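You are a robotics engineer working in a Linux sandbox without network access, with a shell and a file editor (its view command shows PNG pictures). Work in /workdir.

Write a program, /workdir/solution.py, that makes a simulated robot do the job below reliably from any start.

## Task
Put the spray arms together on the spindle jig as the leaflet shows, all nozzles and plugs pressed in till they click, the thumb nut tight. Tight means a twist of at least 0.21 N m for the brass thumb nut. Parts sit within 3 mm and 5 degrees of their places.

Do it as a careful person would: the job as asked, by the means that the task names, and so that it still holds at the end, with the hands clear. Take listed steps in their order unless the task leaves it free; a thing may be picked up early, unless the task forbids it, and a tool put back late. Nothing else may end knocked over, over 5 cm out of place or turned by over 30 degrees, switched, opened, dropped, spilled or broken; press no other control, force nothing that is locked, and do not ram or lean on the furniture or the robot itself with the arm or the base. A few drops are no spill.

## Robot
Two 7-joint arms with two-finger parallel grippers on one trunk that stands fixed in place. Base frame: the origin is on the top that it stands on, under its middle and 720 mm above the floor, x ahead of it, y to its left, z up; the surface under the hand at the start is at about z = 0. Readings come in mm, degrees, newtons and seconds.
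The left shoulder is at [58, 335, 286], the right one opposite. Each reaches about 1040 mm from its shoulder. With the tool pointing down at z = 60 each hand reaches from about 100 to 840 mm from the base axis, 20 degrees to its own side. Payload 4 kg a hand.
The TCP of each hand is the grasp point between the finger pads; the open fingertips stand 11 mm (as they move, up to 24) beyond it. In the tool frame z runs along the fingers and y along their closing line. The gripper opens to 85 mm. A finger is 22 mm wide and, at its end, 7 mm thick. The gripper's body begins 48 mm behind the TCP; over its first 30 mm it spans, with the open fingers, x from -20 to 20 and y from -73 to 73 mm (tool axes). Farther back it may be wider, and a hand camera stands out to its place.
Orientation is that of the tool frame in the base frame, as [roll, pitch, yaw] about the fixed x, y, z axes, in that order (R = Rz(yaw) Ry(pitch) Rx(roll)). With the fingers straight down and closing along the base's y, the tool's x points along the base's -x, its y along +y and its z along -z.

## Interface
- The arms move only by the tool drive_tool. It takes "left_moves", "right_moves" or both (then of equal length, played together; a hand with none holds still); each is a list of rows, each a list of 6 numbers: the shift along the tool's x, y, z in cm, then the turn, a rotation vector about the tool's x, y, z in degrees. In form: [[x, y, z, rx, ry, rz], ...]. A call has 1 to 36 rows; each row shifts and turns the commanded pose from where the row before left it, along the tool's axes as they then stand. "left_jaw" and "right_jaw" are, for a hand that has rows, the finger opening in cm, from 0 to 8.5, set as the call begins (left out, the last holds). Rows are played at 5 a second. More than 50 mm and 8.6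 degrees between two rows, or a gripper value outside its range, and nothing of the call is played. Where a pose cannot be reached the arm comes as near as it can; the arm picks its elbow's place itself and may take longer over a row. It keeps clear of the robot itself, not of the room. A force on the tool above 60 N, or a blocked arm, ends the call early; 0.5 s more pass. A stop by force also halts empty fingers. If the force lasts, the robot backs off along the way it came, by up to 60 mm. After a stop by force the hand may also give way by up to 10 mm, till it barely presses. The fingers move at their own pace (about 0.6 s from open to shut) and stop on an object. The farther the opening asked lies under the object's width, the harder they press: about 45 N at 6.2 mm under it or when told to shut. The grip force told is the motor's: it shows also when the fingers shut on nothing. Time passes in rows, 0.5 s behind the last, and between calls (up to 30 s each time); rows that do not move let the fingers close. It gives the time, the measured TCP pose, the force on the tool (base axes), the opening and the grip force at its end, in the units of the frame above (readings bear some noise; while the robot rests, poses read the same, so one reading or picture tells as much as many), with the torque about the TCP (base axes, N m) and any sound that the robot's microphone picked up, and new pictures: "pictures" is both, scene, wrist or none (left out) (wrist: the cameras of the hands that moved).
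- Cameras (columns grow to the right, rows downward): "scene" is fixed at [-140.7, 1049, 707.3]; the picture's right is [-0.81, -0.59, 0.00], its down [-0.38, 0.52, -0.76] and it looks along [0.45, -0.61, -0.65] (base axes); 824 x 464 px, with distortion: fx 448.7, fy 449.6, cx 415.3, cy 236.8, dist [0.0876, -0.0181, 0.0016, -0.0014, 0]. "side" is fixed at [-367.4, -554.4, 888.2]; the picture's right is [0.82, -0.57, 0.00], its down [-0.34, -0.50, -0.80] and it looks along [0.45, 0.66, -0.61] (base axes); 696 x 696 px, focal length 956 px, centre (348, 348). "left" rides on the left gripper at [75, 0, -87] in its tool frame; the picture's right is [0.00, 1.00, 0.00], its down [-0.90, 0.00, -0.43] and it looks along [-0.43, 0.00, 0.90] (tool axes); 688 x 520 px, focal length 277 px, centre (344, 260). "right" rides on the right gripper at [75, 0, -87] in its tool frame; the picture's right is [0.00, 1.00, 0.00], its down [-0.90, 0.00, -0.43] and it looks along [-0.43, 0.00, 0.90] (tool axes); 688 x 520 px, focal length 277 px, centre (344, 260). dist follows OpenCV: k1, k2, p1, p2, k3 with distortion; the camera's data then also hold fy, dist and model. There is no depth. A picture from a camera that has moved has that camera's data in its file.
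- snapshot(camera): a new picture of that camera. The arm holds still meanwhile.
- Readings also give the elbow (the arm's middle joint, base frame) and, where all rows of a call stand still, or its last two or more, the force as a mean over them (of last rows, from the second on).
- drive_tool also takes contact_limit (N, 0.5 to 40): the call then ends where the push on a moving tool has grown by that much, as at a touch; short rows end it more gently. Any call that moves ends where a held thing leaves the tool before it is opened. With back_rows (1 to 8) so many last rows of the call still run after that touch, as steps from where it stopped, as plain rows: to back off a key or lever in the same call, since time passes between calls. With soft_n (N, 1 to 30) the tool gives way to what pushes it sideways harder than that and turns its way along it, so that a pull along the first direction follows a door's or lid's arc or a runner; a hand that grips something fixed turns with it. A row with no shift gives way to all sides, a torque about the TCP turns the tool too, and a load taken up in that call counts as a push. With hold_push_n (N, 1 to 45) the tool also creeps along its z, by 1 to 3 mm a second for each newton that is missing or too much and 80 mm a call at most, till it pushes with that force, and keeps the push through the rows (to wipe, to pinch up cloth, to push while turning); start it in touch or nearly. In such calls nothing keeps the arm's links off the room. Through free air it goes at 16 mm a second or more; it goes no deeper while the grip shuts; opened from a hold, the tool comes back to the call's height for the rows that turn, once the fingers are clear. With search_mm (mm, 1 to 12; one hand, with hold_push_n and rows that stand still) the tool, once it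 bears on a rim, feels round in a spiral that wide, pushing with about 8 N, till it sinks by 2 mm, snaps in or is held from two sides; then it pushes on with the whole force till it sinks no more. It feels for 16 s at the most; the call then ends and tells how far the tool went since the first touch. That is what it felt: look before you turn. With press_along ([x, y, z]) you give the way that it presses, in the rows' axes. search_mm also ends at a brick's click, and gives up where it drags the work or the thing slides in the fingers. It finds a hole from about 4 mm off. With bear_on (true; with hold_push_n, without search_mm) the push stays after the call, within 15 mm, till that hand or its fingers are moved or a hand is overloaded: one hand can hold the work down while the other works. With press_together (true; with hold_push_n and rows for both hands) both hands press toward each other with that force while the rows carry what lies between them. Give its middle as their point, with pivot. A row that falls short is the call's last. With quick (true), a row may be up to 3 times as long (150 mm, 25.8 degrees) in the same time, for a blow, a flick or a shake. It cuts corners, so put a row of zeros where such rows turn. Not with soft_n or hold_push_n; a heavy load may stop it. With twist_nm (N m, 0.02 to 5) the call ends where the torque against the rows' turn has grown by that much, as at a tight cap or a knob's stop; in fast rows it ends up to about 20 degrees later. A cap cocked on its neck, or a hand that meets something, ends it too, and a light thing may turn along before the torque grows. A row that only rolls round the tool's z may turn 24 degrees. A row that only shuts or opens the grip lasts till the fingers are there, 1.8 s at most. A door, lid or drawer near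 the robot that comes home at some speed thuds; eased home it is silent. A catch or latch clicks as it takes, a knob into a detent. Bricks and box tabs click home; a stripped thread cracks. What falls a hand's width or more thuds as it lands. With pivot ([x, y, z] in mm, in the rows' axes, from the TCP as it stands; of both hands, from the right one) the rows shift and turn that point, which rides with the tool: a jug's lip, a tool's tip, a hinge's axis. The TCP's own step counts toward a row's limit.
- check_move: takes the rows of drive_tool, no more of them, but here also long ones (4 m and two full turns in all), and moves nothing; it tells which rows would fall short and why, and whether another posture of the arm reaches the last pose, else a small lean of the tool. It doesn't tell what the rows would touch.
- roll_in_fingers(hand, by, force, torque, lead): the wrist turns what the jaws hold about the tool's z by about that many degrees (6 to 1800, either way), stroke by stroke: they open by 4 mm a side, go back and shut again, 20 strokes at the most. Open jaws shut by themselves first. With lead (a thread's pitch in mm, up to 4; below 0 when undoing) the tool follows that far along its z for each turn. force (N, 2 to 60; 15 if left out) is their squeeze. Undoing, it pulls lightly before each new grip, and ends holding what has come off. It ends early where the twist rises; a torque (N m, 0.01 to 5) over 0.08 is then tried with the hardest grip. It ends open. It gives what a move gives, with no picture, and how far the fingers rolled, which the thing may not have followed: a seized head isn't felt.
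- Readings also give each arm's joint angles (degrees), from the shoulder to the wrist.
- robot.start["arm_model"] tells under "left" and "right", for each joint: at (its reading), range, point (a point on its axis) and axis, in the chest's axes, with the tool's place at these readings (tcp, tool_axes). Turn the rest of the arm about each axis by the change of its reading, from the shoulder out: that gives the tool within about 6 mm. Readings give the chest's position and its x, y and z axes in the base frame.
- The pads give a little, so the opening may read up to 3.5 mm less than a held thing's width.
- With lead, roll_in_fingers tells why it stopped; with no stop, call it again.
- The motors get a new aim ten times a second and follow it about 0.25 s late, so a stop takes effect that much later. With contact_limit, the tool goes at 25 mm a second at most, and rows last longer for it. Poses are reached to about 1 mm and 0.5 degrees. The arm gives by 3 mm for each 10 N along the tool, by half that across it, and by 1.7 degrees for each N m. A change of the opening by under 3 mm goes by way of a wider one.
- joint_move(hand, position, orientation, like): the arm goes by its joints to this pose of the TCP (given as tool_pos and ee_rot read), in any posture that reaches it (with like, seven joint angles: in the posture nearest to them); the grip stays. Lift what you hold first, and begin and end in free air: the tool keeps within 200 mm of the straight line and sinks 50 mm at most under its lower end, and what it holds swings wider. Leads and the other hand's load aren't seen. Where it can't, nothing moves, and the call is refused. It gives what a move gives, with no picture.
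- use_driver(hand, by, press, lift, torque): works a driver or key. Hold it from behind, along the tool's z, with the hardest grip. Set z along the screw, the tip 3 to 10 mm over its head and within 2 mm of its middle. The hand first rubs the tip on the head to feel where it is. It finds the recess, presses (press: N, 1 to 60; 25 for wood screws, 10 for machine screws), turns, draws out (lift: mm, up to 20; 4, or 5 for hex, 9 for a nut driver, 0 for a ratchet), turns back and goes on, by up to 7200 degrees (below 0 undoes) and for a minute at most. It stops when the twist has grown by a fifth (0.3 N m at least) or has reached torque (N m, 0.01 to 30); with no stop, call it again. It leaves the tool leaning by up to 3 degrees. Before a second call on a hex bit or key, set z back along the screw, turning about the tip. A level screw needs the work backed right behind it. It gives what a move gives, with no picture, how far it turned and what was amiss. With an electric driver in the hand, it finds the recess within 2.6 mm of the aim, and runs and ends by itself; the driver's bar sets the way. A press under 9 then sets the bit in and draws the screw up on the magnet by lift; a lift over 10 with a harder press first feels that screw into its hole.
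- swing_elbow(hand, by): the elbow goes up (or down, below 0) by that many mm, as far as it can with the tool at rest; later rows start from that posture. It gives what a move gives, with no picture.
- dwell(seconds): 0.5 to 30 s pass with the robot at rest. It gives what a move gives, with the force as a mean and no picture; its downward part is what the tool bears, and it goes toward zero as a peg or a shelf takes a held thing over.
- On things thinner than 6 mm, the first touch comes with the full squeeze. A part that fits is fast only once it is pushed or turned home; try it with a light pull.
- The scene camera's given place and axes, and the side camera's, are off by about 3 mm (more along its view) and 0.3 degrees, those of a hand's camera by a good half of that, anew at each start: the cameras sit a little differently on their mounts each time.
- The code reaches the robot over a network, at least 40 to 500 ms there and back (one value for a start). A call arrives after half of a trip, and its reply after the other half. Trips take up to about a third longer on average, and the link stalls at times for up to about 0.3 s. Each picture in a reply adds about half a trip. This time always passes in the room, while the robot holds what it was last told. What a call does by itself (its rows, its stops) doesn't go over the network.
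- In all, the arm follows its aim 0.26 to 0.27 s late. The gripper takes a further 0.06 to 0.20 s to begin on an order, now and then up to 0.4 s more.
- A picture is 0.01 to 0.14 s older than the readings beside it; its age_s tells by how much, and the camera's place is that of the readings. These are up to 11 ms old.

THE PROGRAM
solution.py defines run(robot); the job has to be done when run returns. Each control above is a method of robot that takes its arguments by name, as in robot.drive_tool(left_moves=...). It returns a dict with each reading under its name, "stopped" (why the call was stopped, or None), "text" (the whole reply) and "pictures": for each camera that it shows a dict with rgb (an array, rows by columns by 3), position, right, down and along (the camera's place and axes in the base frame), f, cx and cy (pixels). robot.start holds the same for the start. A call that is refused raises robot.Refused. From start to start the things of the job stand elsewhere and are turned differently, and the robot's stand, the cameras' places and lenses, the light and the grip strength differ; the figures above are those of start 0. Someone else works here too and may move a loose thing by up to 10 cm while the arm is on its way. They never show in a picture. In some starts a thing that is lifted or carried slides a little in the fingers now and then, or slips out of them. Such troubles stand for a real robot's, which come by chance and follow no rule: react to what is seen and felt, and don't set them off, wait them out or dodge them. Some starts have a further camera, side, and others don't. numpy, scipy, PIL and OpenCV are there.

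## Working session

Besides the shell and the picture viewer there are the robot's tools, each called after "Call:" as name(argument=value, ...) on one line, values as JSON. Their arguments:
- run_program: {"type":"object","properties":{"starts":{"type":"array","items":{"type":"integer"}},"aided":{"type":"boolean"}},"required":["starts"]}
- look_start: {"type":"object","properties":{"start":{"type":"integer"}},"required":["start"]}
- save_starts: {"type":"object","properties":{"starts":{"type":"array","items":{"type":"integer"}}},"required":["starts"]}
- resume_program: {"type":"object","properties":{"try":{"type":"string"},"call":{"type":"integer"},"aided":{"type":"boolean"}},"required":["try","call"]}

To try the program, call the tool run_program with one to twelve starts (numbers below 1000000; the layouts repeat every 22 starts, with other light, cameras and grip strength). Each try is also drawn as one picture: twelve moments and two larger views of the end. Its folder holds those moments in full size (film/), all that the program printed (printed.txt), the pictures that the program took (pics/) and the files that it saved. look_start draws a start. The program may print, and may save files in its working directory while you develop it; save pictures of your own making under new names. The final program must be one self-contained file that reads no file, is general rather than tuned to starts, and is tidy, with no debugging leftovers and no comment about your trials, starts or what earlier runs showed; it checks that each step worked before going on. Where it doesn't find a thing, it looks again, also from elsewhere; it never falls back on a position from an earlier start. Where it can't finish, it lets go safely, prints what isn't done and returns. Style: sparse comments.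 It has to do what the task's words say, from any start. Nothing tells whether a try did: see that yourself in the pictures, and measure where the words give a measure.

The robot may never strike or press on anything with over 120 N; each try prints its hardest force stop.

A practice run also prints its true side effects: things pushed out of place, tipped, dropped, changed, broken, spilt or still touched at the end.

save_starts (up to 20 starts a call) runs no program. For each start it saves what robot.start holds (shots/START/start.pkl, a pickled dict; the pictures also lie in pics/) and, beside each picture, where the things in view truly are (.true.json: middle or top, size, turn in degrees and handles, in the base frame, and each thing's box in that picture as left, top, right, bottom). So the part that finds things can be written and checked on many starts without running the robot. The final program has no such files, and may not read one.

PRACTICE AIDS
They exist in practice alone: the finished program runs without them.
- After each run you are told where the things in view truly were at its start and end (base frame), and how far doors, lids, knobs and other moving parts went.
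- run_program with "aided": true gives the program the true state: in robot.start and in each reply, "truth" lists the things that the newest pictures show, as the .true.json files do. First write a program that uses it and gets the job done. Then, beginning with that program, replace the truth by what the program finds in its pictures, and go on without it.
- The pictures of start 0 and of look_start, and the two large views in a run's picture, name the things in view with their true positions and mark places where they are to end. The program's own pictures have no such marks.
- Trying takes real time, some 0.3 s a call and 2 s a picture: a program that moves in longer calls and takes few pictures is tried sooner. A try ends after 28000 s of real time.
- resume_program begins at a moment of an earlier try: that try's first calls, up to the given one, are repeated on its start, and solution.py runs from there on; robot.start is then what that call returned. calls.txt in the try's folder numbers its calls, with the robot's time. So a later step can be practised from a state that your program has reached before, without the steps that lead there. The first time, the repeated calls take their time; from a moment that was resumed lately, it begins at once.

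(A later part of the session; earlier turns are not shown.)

View /workdir/tmp/m0.png

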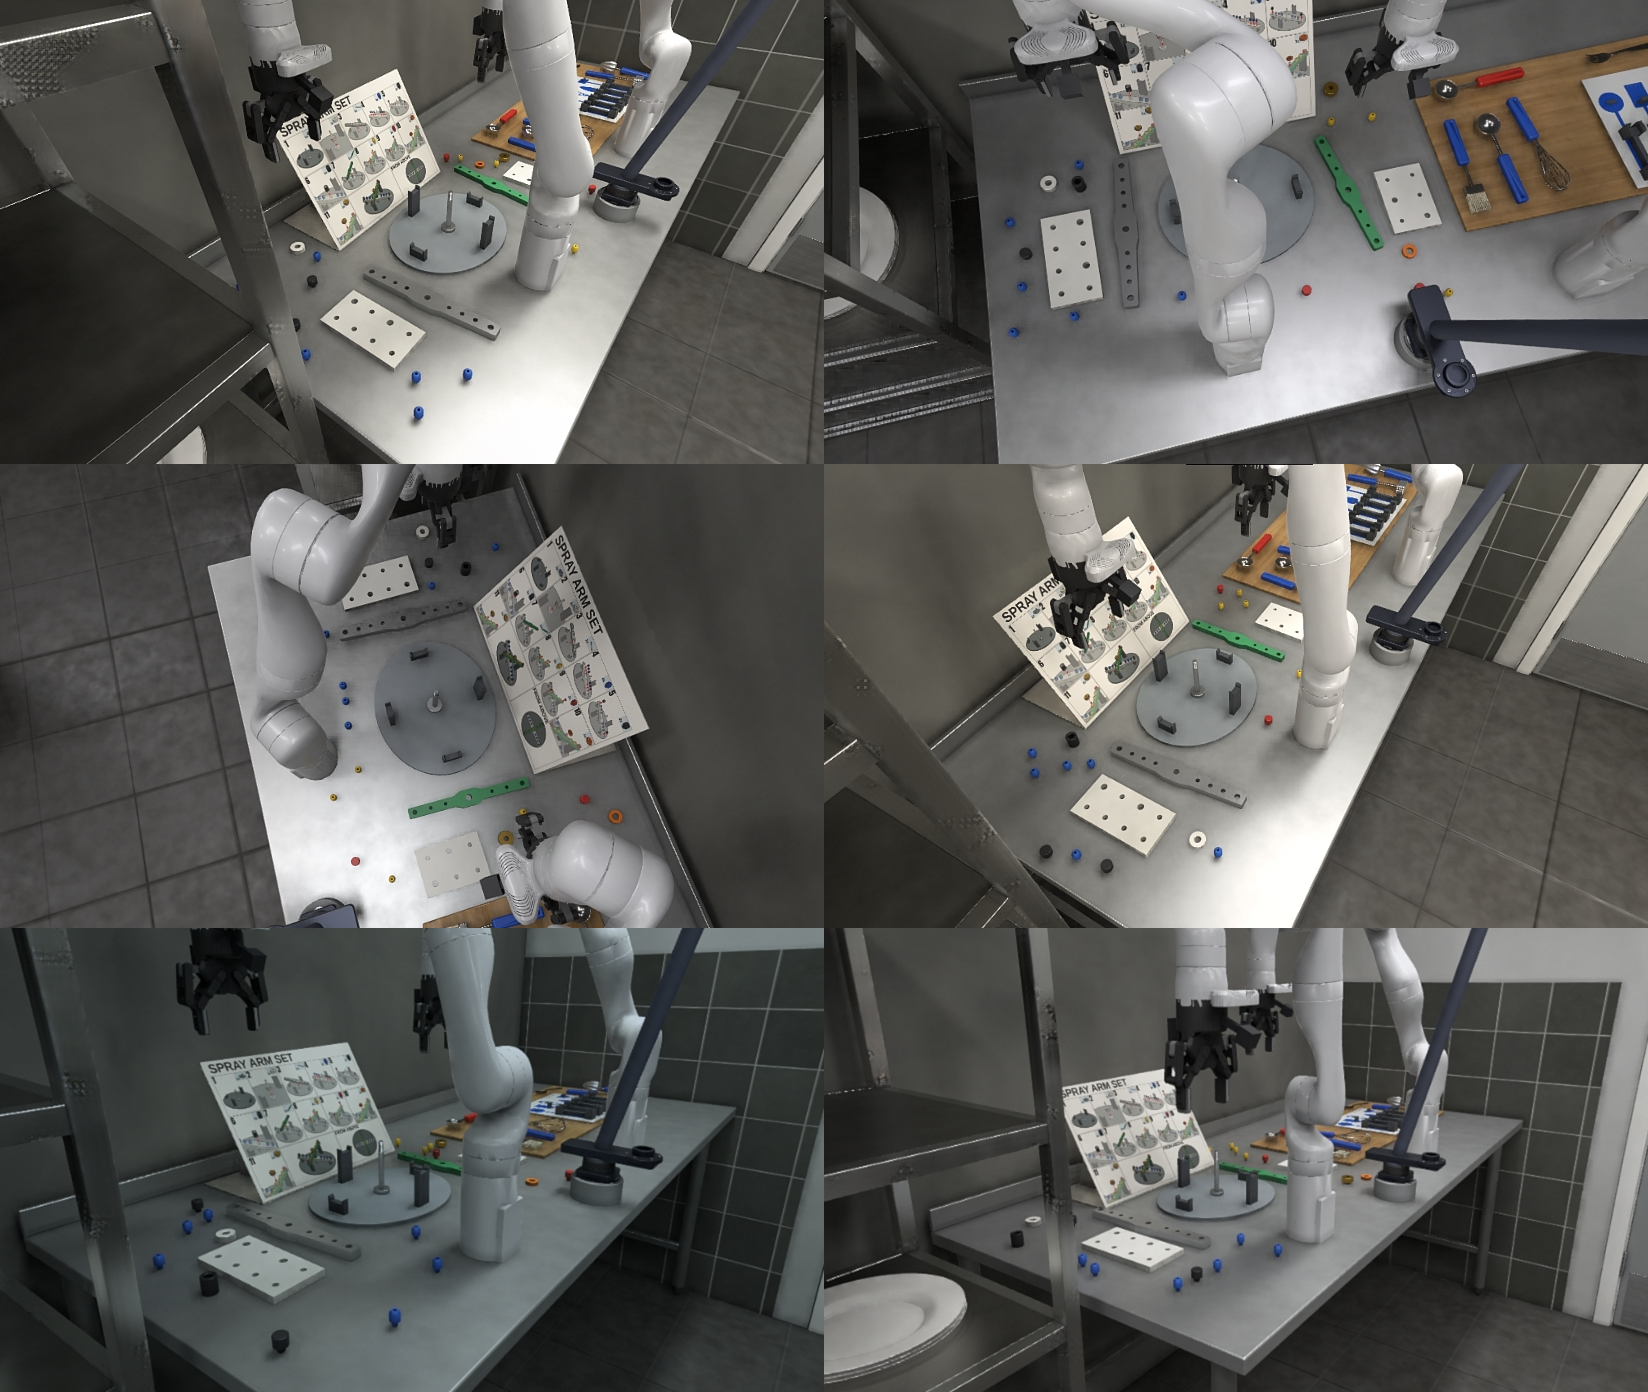

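View /workdir/tmp/m6.png

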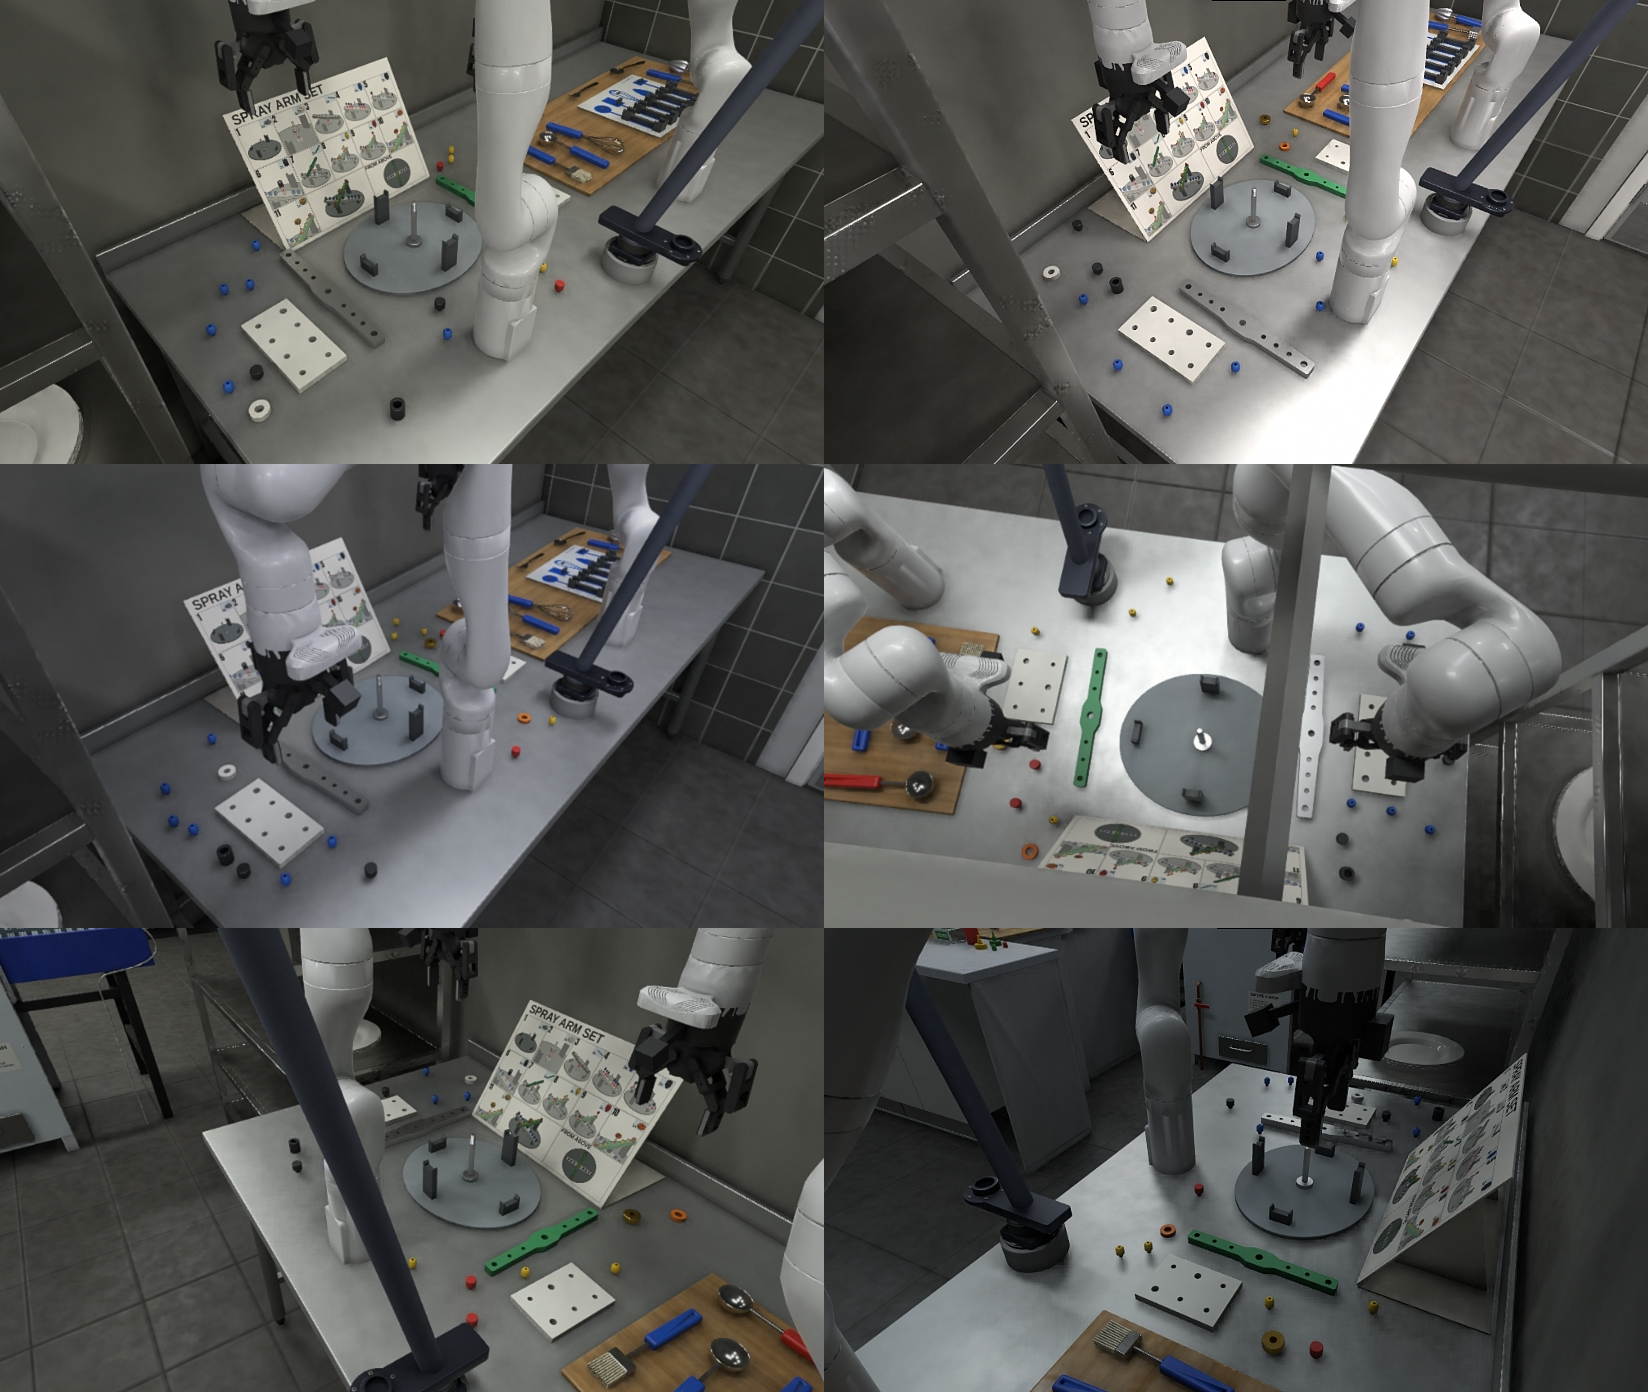

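View /workdir/tmp/m12.png

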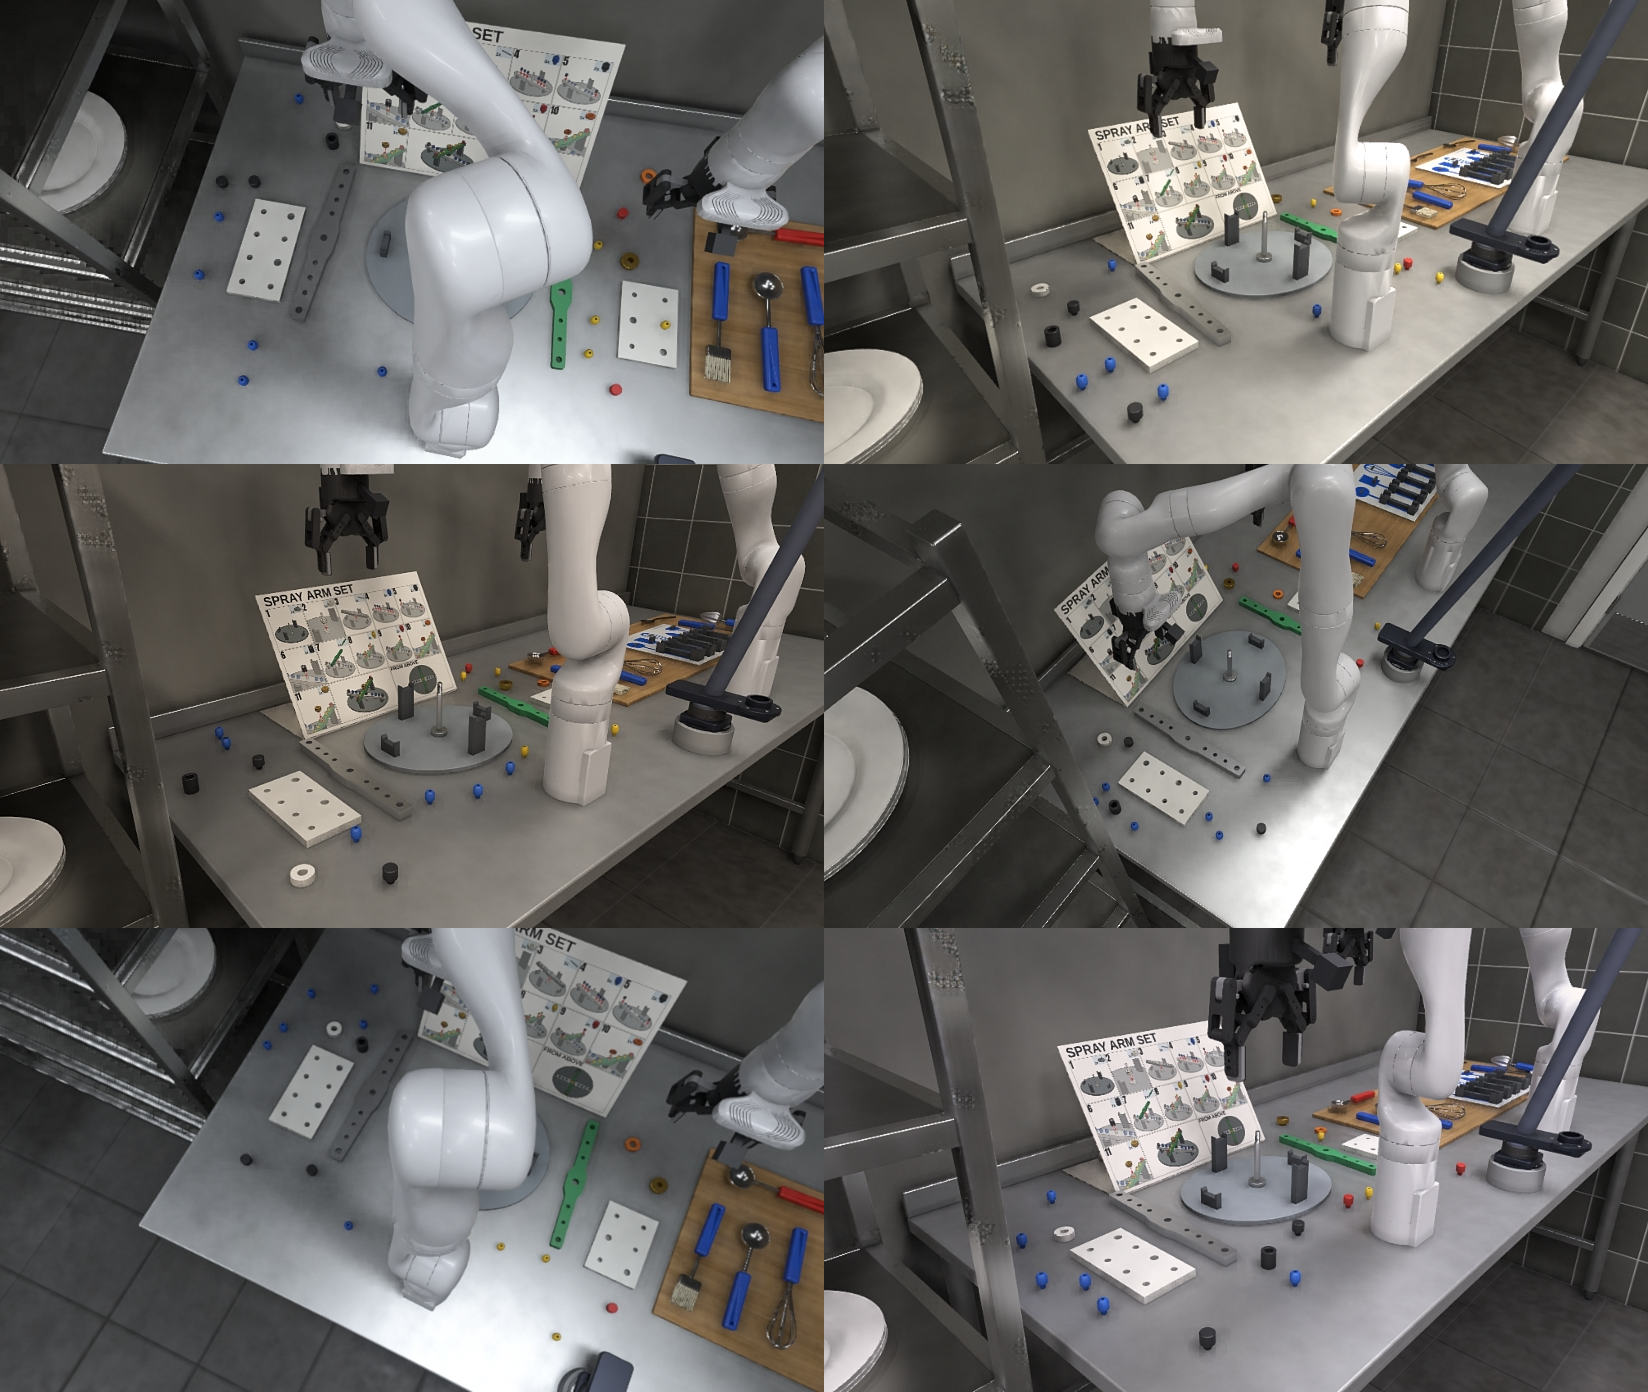

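View /workdir/tmp/m18.png

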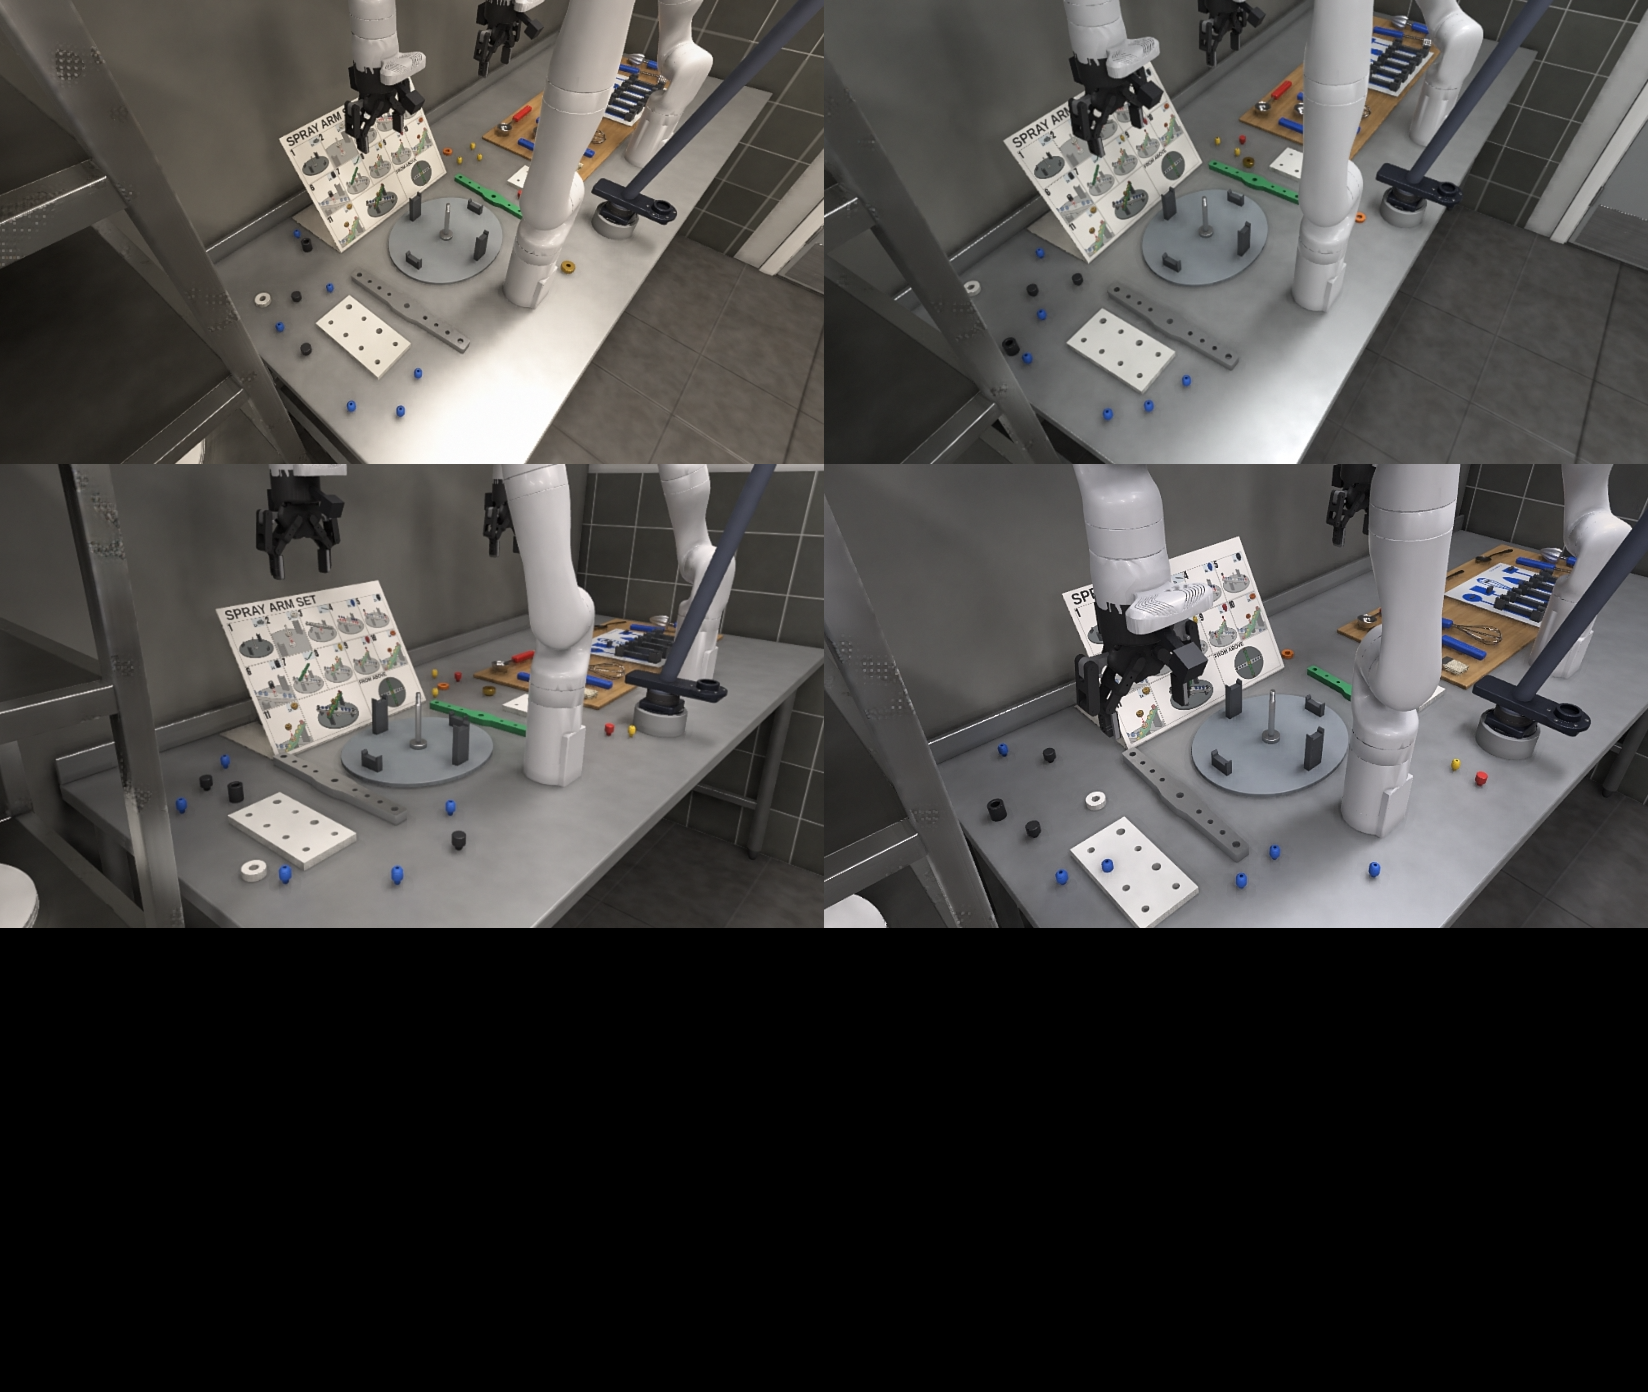

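```bash
cd /workdir; cat > tmp/u.py <<'E'
import pickle,cv2,numpy as np,sys,json
def load(i): return pickle.load(open(f'/workdir/shots/{i}/start.pkl','rb'))
def loadpic(path):
    c=json.load(open(path.replace('.png','.json')))
    c={k:(np.array(v) if isinstance(v,list) else v) for k,v in c.items()}
    c['rgb']=cv2.imread(path)[:,:,::-1].copy()
    return c
def ray(c,u,v):
    if 'dist' in c:
        K=np.array([[c['f'],0,c['cx']],[0,c['fy'],c['cy']],[0,0,1]])
        x,y=cv2.undistortPoints(np.array([[[u,v]]],float),K,np.array(c['dist'])).ravel()
    else: x,y=(u-c['cx'])/c['f'],(v-c['cy'])/c['f']
    d=x*c['right']+y*c['down']+c['along']
    return c['position'],d/np.linalg.norm(d)
def onz(c,u,v,z):
    p,d=ray(c,u,v); return p+d*(z-p[2])/d[2]
def tri(obs):
    A=np.zeros((3,3));b=np.zeros(3)
    for c,u,v in obs:
        p,d=ray(c,u,v);M=np.eye(3)-np.outer(d,d);A+=M;b+=M@p
    return np.linalg.solve(A,b)
def proj(c,P):
    P=np.asarray(P,float)-c['position']
    x,y,z=P@c['right'],P@c['down'],P@c['along']
    x=x/z;y=y/z
    if 'dist' in c:
        k1,k2,p1,p2,k3=c['dist'];r=x*x+y*y;s=1+k1*r+k2*r*r+k3*r**3
        x,y=x*s+2*p1*x*y+p2*(r+2*x*x),y*s+p1*(r+2*y*y)+2*p2*x*y
    return np.stack([c['cx']+c['f']*x,c['cy']+c.get('fy',c['f'])*y],-1)
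def save(p,rgb,s=1):
    if s!=1: rgb=cv2.resize(rgb,None,fx=s,fy=s,interpolation=cv2.INTER_CUBIC)
    cv2.imwrite(p,np.ascontiguousarray(rgb[:,:,::-1]))
E
cd tmp; python3 - <<'E'
from u import *
P=load(0)['pictures']
print('top left',tri([(P['side'],467,110),(P['scene'],272,120),(P['left'],245,444)]))
print('bot left',onz(P['left'],285,204,2),onz(P['side'],388,275,2))
print('bot right',onz(P['right'],405,248,2),onz(P['side'],567,408,2))
print('top right',tri([(P['side'],680,222),(P['scene'],396,69)]))
print('spindle',tri([(P['side'],384,312),(P['scene'],449,192)]),tri([(P['side'],383,368),(P['scene'],448,227),(P['right'],603,121),(P['left'],96,70)]))
print('tall1',tri([(P['side'],440,307),(P['scene'],413,192)]))
print('tall2',tri([(P['side'],324,355),(P['scene'],488,220)]))
print('low1',tri([(P['side'],336,319),(P['scene'],418,246)]))
print('low2',tri([(P['side'],437,405),(P['scene'],475,197)]))
E
```

```text
top left [603.72337925 527.33517607 273.21485477]
bot left [456.24777885 530.20515704   2.        ] [463.96108899 537.935777     2.        ]
bot right [455.77880261 111.06781706   2.        ] [467.93632855 116.20175203   2.        ]
top right [611.80325541 104.28443182 262.7185994 ]
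spindle [294.76346541 320.80961925 119.35912929] [292.73407533 319.54141989  17.17915029]
tall1 [397.26756424 323.82452827  82.58346622]
tall2 [191.75401036 319.8854127   87.29481191]
low1 [294.34484572 439.75698055  38.8545971 ]
low2 [293.21266634 195.17389449  35.88300565]
```

```bash
cd /workdir; cat > solution.py <<'E'
import numpy as np
from scipy.spatial.transform import Rotation as Rot

DOWN = np.diag([-1.0, 1.0, -1.0])
def ori(yaw=0, tilt=0):
    return Rot.from_euler('z', yaw, degrees=True).as_matrix() @ Rot.from_euler('y', -tilt, degrees=True).as_matrix() @ DOWN

class Hand:
    def __init__(s, robot, name):
        s.r, s.n = robot, name
        s.take(robot.start)
    def take(s, o):
        s.o = o
        s.p = np.array(o[s.n + '_tool_pos'], float)
        s.R = Rot.from_euler('xyz', o[s.n + '_ee_rot'], degrees=True).as_matrix()
    def go(s, p, R=None, step=40, **kw):
        p = np.array(p, float); R = s.R if R is None else R
        rv = Rot.from_matrix(s.R.T @ R).as_rotvec()
        n = int(max(1, np.ceil(np.linalg.norm(p - s.p) / step), np.ceil(np.degrees(np.linalg.norm(rv)) / 8)))
        rows = []
        for i in range(n):
            Ri = s.R @ Rot.from_rotvec(rv * i / n).as_matrix()
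            rows.append([float(x) for x in np.r_[Ri.T @ (p - s.p) / n / 10, np.degrees(rv) / n]])
        if 'jaw' in kw: kw[s.n + '_jaw'] = kw.pop('jaw')
        o = s.r.drive_tool(**{s.n + '_moves': rows}, **kw)
        s.take(o)
        print('go', p, s.p, np.round(np.degrees(Rot.from_matrix(R.T @ s.R).as_rotvec()), 2), o['stopped'], o['t'])
        return o

def run(robot):
    L = Hand(robot, 'left')
    L.go([400, 460, 340], ori(0, 20))
    for z, ys in ((290, (480, 400, 320, 240, 160)), (220, (160, 240, 320, 400, 480)), (160, (480, 400, 320, 240, 160))):
        for y in ys:
            o = L.go([456 + 0.555 * z - 50, y, z], ori(0, 40), pictures='wrist')
    print(o['text'])
    print({k: v for k, v in o.items() if k not in ('pictures', 'text')})
    L.go([380, 320, 250], ori(0, 0), pictures='wrist')
    L.go([300, 320, 220], ori(0, 0), pictures='wrist')
    L.go([300, 320, 160], ori(0, 0), pictures='wrist')
    L.go([300, 540, 160], ori(0, 0), pictures='wrist')
    L.go([260, 540, 80], ori(0, 0), pictures='wrist')
    L.go([460, 630, 80], ori(0, 0), pictures='wrist')
    L.go([460, 630, 50], ori(0, 0), pictures='wrist')
    L.go([400, 630, 70], ori(0, 35), pictures='wrist')
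    o = L.go([500, 630, 70], ori(0, 35), pictures='both')
    print(o.get('truth'))
E
```

```text
(no output)
```

Call:
run_program(starts=[0], aided=true)

```text
start 0: the program ran to its end; ended at 49 s after 25 calls; force stops 0; side effects: none; picture: runs/003_start0/film.png
truly, at the start (base frame, mm): wash arm middle [205.0, 538.0, 9.0], turned 4.0 degrees; rinse arm middle [298.0, 86.0, 8.0], turned -8.0 degrees; bearing bush middle [541.0, 581.0, 6.0], turned -140.0 degrees; spacer sleeve middle [609.0, 636.0, 14.0], turned -97.0 degrees; thrust ring middle [385.0, 10.0, 5.0], turned 40.0 degrees; wash nozzle middle [49.0, 638.0, 12.0], turned -171.0 degrees; wash nozzle middle [478.0, 579.0, 12.0], turned 77.0 degrees; wash nozzle middle [537.0, 737.0, 12.0], turned 3.0 degrees; large end plug middle [429.0, 641.0, 12.0], turned -106.0 degrees; wash nozzle middle [118.0, 695.0, 12.0], turned -39.0 degrees; wash nozzle middle [77.0, 744.0, 12.0], turned 91.0 degrees; wash nozzle middle [306.0, 774.0, 12.0], turned 154.0 degrees; large end plug middle [372.0, 741.0, 12.0], turned 174.0 degrees; rinse nozzle middle [343.0, -10.0, 12.0], turned 90.0 degrees; small end plug middle [73.0, -42.0, 12.0], turned 66.0 degrees; small end plug middle [479.0, 47.0, 12.0], turned -89.0 degrees
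truly, at the end (base frame, mm): wash arm middle [205.0, 538.0, 9.0], turned 4.0 degrees; rinse arm middle [298.0, 86.0, 8.0], turned -8.0 degrees; bearing bush middle [541.0, 581.0, 6.0], turned -140.0 degrees; spacer sleeve middle [609.0, 636.0, 14.0], turned -97.0 degrees; thrust ring middle [385.0, 10.0, 5.0], turned 40.0 degrees; wash nozzle middle [49.0, 638.0, 12.0], turned -171.0 degrees; wash nozzle middle [478.0, 579.0, 12.0], turned 77.0 degrees; wash nozzle middle [537.0, 737.0, 12.0], turned 3.0 degrees; large end plug middle [429.0, 641.0, 12.0], turned -106.0 degrees; wash nozzle middle [118.0, 695.0, 12.0], turned -39.0 degrees; wash nozzle middle [77.0, 744.0, 12.0], turned 91.0 degrees; wash nozzle middle [306.0, 774.0, 12.0], turned 154.0 degrees; large end plug middle [372.0, 741.0, 12.0], turned 174.0 degrees; rinse nozzle middle [343.0, -10.0, 12.0], turned 90.0 degrees; small end plug middle [73.0, -42.0, 12.0], turned 66.0 degrees; small end plug middle [479.0, 47.0, 12.0], turned -89.0 degrees
41.9  80.6] [ 0.2 -0.1  0.2] None 38.9
go [460. 630.  80.] [458.8 627.9  79.8] [ 0.2 -0.  -0.3] None 41.9
go [460. 630.  50.] [462.6 630.3  52.2] [-0.2  0.3  0.3] None 43.2
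go [400. 630.  70.] [400.4 629.6  66.4] [ 0.06 -0.1   0.08] None 46.0
go [500. 630.  70.] [497.7 630.5  71.7] [-0.13 -0.1  -0.33] None 48.5
[{'name': 'wash arm', 'centre': [205.0, 538.0, 9.0], 'size': [312.0, 44.0, 18.0], 'yaw': 4.0, 'tilt': 0, 'foot_top_z': [0.0, 18.0]}, {'name': 'rinse arm', 'centre': [298.0, 86.0, 8.0], 'size': [268.0, 36.0, 15.0], 'yaw': -8.0, 'tilt': 0, 'foot_top_z': [0.0, 15.0]}, {'name': 'bearing bush', 'centre': [541.0, 581.0, 6.0], 'size': [32.0, 32.0, 12.0], 'yaw': -140.0, 'tilt': 0, 'foot_top_z': [0.0, 12.0]}, {'name': 'spacer sleeve', 'centre': [609.0, 636.0, 14.0], 'size': [24.0, 24.0, 28.0], 'yaw': -97.0, 'tilt': 0, 'foot_top_z': [0.0, 28.0]}, {'name': 'thrust ring', 'centre': [385.0, 10.0, 5.0], 'size': [28.0, 28.0, 9.0], 'yaw': 40.0, 'tilt': 0, 'foot_top_z': [0.0, 9.0]}, {'name': 'wash nozzle', 'centre': [49.0, 638.0, 12.0], 'size': [16.0, 16.0, 24.0], 'yaw': -171.0, 'tilt': 0, 'foot_top_z': [0.0, 24.0]}, {'name': 'wash nozzle', 'centre': [478.0, 579.0, 12.0], 'size': [16.0, 16.0, 24.0], 'yaw': 77.0, 'tilt': 0, 'foot_top_z': [0.0, 24.0]}, {'name': 'wash nozzle', 'centre': [537.0, 737.0, 12.0], 'size': [16.0, 16.0, 24.0], 'yaw': 3.0, 'tilt': 0, 'foot_top_z': [0.0, 24.0]}, {'name': 'large end plug', 'centre': [429.0, 641.0, 12.0], 'size': [21.0, 21.0, 24.0], 'yaw': -106.0, 'tilt': 0, 'foot_top_z': [0.0, 24.0]}, {'name': 'wash nozzle', 'centre': [118.0, 695.0, 12.0], 'size': [16.0, 16.0, 24.0], 'yaw': -39.0, 'tilt': 0, 'foot_top_z': [0.0, 24.0]}, {'name': 'wash nozzle', 'centre': [77.0, 744.0, 12.0], 'size': [16.0, 16.0, 24.0], 'yaw': 91.0, 'tilt': 0, 'foot_top_z': [0.0, 24.0]}, {'name': 'wash nozzle', 'centre': [306.0, 774.0, 12.0], 'size': [16.0, 16.0, 24.0], 'yaw': 154.0, 'tilt': 0, 'foot_top_z': [0.0, 24.0]}, {'name': 'large end plug', 'centre':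 [372.0, 741.0, 12.0], 'size': [21.0, 21.0, 24.0], 'yaw': 174.0, 'tilt': 0, 'foot_top_z': [0.0, 24.0]}, {'name': 'rinse nozzle', 'centre': [343.0, -10.0, 12.0], 'size': [14.0, 14.0, 23.0], 'yaw': 90.0, 'tilt': 0, 'foot_top_z': [0.0, 23.0]}, {'name': 'small end plug', 'centre': [73.0, -42.0, 12.0], 'size': [18.0, 18.0, 23.0], 'yaw': 66.0, 'tilt': 0, 'foot_top_z': [0.0, 23.0]}, {'name': 'small end plug', 'centre': [479.0, 47.0, 12.0], 'size': [18.0, 18.0, 23.0], 'yaw': -89.0, 'tilt': 0, 'foot_top_z': [0.0, 23.0]}]
```

```bash
cd /workdir/runs/003_start0; ls . pics film; head -c 4500 printed.txt; cat calls.txt | head -5 | cut -c1-400
```

```text
.:
calls.txt
film
film.png
pics
printed.txt
solution.py

film:
00_0s.png
01_6s.png
02_12s.png
03_12s.png
04_18s.png
05_24s.png
06_30s.png
07_36s.png
08_42s.png
09_42s.png
10_48s.png
11_49s.png

pics:
000_left.json
000_left.png
000_right.json
000_right.png
000_scene.json
000_scene.png
000_side.json
000_side.png
002_left.json
002_left.png
003_left.json
003_left.png
005_left.json
005_left.png
006_left.json
006_left.png
007_left.json
007_left.png
008_left.json
008_left.png
010_left.json
010_left.png
011_left.json
011_left.png
012_left.json
012_left.png
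014_left.json
014_left.png
015_left.json
015_left.png
016_left.json
016_left.png
017_left.json
017_left.png
019_left.json
019_left.png
020_left.json
020_left.png
021_left.json
021_left.png
023_left.json
023_left.png
024_left.json
024_left.png
025_left.json
025_left.png
027_left.json
027_left.png
028_left.json
028_left.png
030_left.json
030_left.png
031_left.json
031_left.png
032_left.json
032_left.png
032_scene.json
032_scene.png
go [400. 460. 340.] [400.5 459.9 338.4] [-0.2  -0.1   0.28] None 1.9
go [566.95 480.   290.  ] [567.8 482.4 289.5] [-0.09  0.1  -0.46] None 3.9
go [566.95 400.   290.  ] [565.3 397.4 291.6] [ 0.17 -0.1  -0.15] None 5.5
go [566.95 320.   290.  ] [566.6 323.3 290.6] [-0.21 -0.1   0.23] None 7.2
go [566.95 240.   290.  ] [565.5 236.2 290.9] [0.06 0.3  0.08] None 9.0
go [566.95 160.   290.  ] [567.5 159.4 289.5] [-0.14 -0.1   0.08] None 10.5
go [528.1 160.  220. ] [526.7 162.3 220.5] [ 0.1 -0.1  0. ] None 12.1
go [528.1 240.  220. ] [528.6 238.8 219.4] [ 0.21 -0.   -0.23] None 13.8
go [528.1 320.  220. ] [528.9 319.8 220.8] [0.03 0.1  0.15] None 15.8
go [528.1 400.  220. ] [529.6 400.4 217.6] [0.03 0.2  0.15] None 17.7
go [528.1 480.  220. ] [527.9 479.8 219.5] [ 0.24 -0.1  -0.08] None 19.2
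go [494.8 480.  160. ] [495.1 481.4 158.6] [-0.46 -0.3  -0.08] None 20.8
go [494.8 400.  160. ] [494.5 399.7 162.3] [-0.16  0.1  -0.08] None 22.4
go [494.8 320.  160. ] [492.1 320.8 160.3] [ 0.17  0.2  -0.15] None 23.9
go [494.8 240.  160. ] [495.1 239.6 160. ] [ 0.06 -0.2   0.08] None 25.5
go [494.8 160.  160. ] [493.8 158.5 160. ] [-0.04  0.1   0.31] None 27.1
t: 27.1
left_tool_pos: [493.8, 158.5, 160.0]
left_ee_rot: [179.7, 39.9, 179.6]
left_ft_force: [0.5, 0.2, -0.3]
left_wrist_torque: [0.01, 0.04, -0.01]
left_finger_gap: 85.1
left_grasp_force: 0.2
left_joint angles: [1.2, 29.0, -45.9, 131.4, -77.5, -44.2, -128.6]
left_elbow: [262.6, 332.1, 653.7]
right_tool_pos: [375.5, 23.4, 280.5]
right_ee_rot: [-180.0, 0.0, -180.0]
right_ft_force: [0.8, 0.3, 0.1]
right_wrist_torque: [0.01, 0.01, 0.01]
right_finger_gap: 85.2
right_grasp_force: 0.1
right_joint angles: [47.5, 23.9, -0.8, 81.0, 0.3, 75.1, 131.6]
right_elbow: [178.1, -208.4, 672.6]
left joints allow a turn about the tool's z of: [310.0, -50.0]
chest position: [0.1, 0.1, 285.9]
chest axes: [[1.0, 0.0, 0.0], [0.0, 1.0, 0.0], [0.0, 0.0, 1.0]]
{'stopped': None, 't': 27.1, 'left_tool_pos': [493.8, 158.5, 160.0], 'left_ee_rot': [179.7, 39.9, 179.6], 'left_ft_force': [0.5, 0.2, -0.3], 'left_wrist_torque': [0.01, 0.04, -0.01], 'left_finger_gap': 85.1, 'left_grasp_force': 0.2, 'left_joint angles': [1.2, 29.0, -45.9, 131.4, -77.5, -44.2, -128.6], 'left_elbow': [262.6, 332.1, 653.7], 'right_tool_pos': [375.5, 23.4, 280.5], 'right_ee_rot': [-180.0, 0.0, -180.0], 'right_ft_force': [0.8, 0.3, 0.1], 'right_wrist_torque': [0.01, 0.01, 0.01], 'right_finger_gap': 85.2, 'right_grasp_force': 0.1, 'right_joint angles': [47.5, 23.9, -0.8, 81.0, 0.3, 75.1, 131.6], 'right_elbow': [178.1, -208.4, 672.6], "left joints allow a turn about the tool's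 z of": [310.0, -50.0], 'chest position': [0.1, 0.1, 285.9], 'chest axes': [[1.0, 0.0, 0.0], [0.0, 1.0, 0.0], [0.0, 0.0, 1.0]], 'truth': [{'name': 'wash arm', 'centre': [205.0, 538.0, 9.0], 'size': [312.0, 44.0, 18.0], 'yaw': 4.0, 'tilt': 0, 'foot_top_z': [0.0, 18.0]}, {'name': 'rinse arm', 'centre': [298.0, 86.0, 8.0], 'size': [268.0, 36.0, 15.0], 'yaw': -8.0, 'tilt': 0, 'foot_top_z': [0.0, 15.0]}, {'name': 'bearing bush', 'centre': [541.0, 581.0, 6.0], 'size': [32.0, 32.0, 12.0], 'yaw': -140.0, 'tilt': 0, 'foot_top_z': [0.0, 12.0]}, {'name': 'thrust ring', 'centre': [385.0, 10.0, 5.0], 'size': [28.0, 28.0, 9.0], 'yaw': 40.0, 'tilt': 0, 'foot_top_z': [0.0, 9.0]}, {'name': 'wash nozzle', 'centre': [49.0, 638.0, 12.0], 'size': [16.0, 16.0, 24.0], 'yaw': -171.0, 'tilt': 0, 'foot_top_z': [0.0, 24.0]}, {'name': 'wash nozzle', 'centre': [478.0, 579.0, 12.0], 'size': [16.0, 16.0, 24.0], 'yaw': 77.0, 'tilt': 0, 'foot_top_z': [0.0, 24.0]}, {'name': 'wash nozzle', 'centre': [537.0, 737.0, 12.0], 'size': [16.0, 16.0, 24.0], 'yaw': 3.0, 'tilt': 0, 'foot_top_z': [0.0, 24.0]}, {'name': 'large end plug', 'centre': [429.0, 641.0, 12.0], 'size': [21.0, 21.0, 24.0], 'yaw': -106.0, 'tilt': 0, 'foot_top_z': [0.0, 24.0]}, {'name': 'wash nozzle', 'centre': [118.0, 695.0, 12.0], 'size': [16.0, 16.0, 24.0], 'yaw': -39.0, 'tilt': 0, 'foot_top_z': [0.0, 24.0]}, {'name': 'wash nozzle', 'centre': [77.0, 744.0, 12.0], 'size': [16.0, 16.0, 24.0], 'yaw': 91.0, 'tilt': 0, 'foot_top_z': [0.0, 24.0]}, {'name': 'wash nozzle', 'centre': [306.0, 774.0, 12.0], 'size': [16.0, 16.0, 24.0], 'yaw': 154.0, 'tilt': 0, 'foot_top_z': [0.0, 24.0]}, {'name': 'large end plug', 'centre': [372.0, 741.0, 12.0], 'size': [21.0, 21.0, 24.0], 'yaw': 174.0, 'tilt': 0, 'foot_top_z': [0.0, 24.0]}, {'name': 'rinse nozzle', 'centre':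 [343.0, -10.0, 12.0], 'size': [14.0, 14.0, 23.0], 'yaw': 90.0, 'tilt': 0, 'foot_top_z': [0.1 1.9 s drive_tool
2 3.9 s drive_tool
3 5.5 s drive_tool
4 7.2 s drive_tool
5 9.0 s drive_tool
```

```bash
cd /workdir/tmp; cat > leaf.py <<'E'
from u import *
import glob
fs=sorted(glob.glob('/workdir/runs/003_start0/pics/0*_left.png'))[1:16]
O=np.array([456,535,0.]);ex=np.array([0,-1,0.]);ey=np.array([0.555,0,1]);ey/=np.linalg.norm(ey)
S=4.5
W,H=int(430*S),int(315*S)
a,b=np.meshgrid(np.arange(W)/S,(H-np.arange(H))/S)
P=O+a[...,None]*ex+b[...,None]*ey
best=np.full((H,W),1e9);out=np.zeros((H,W,3),np.uint8)
for f in fs:
    c=loadpic(f);uv=proj(c,P).astype(np.float32)
    im=cv2.remap(c['rgb'],uv[...,0],uv[...,1],cv2.INTER_CUBIC)
    d=np.linalg.norm(P-c['position'],axis=2)
    ok=(uv[...,0]>5)&(uv[...,0]<683)&(uv[...,1]>5)&((uv[...,1]<290)|((uv[...,1]<420)&(abs(uv[...,0]-344)<85)))
    m=ok&(d<best);best[m]=d[m];out[m]=im[m]
save('leaf.png',out)
E
python3 leaf.py
```

```text
(no output)
```

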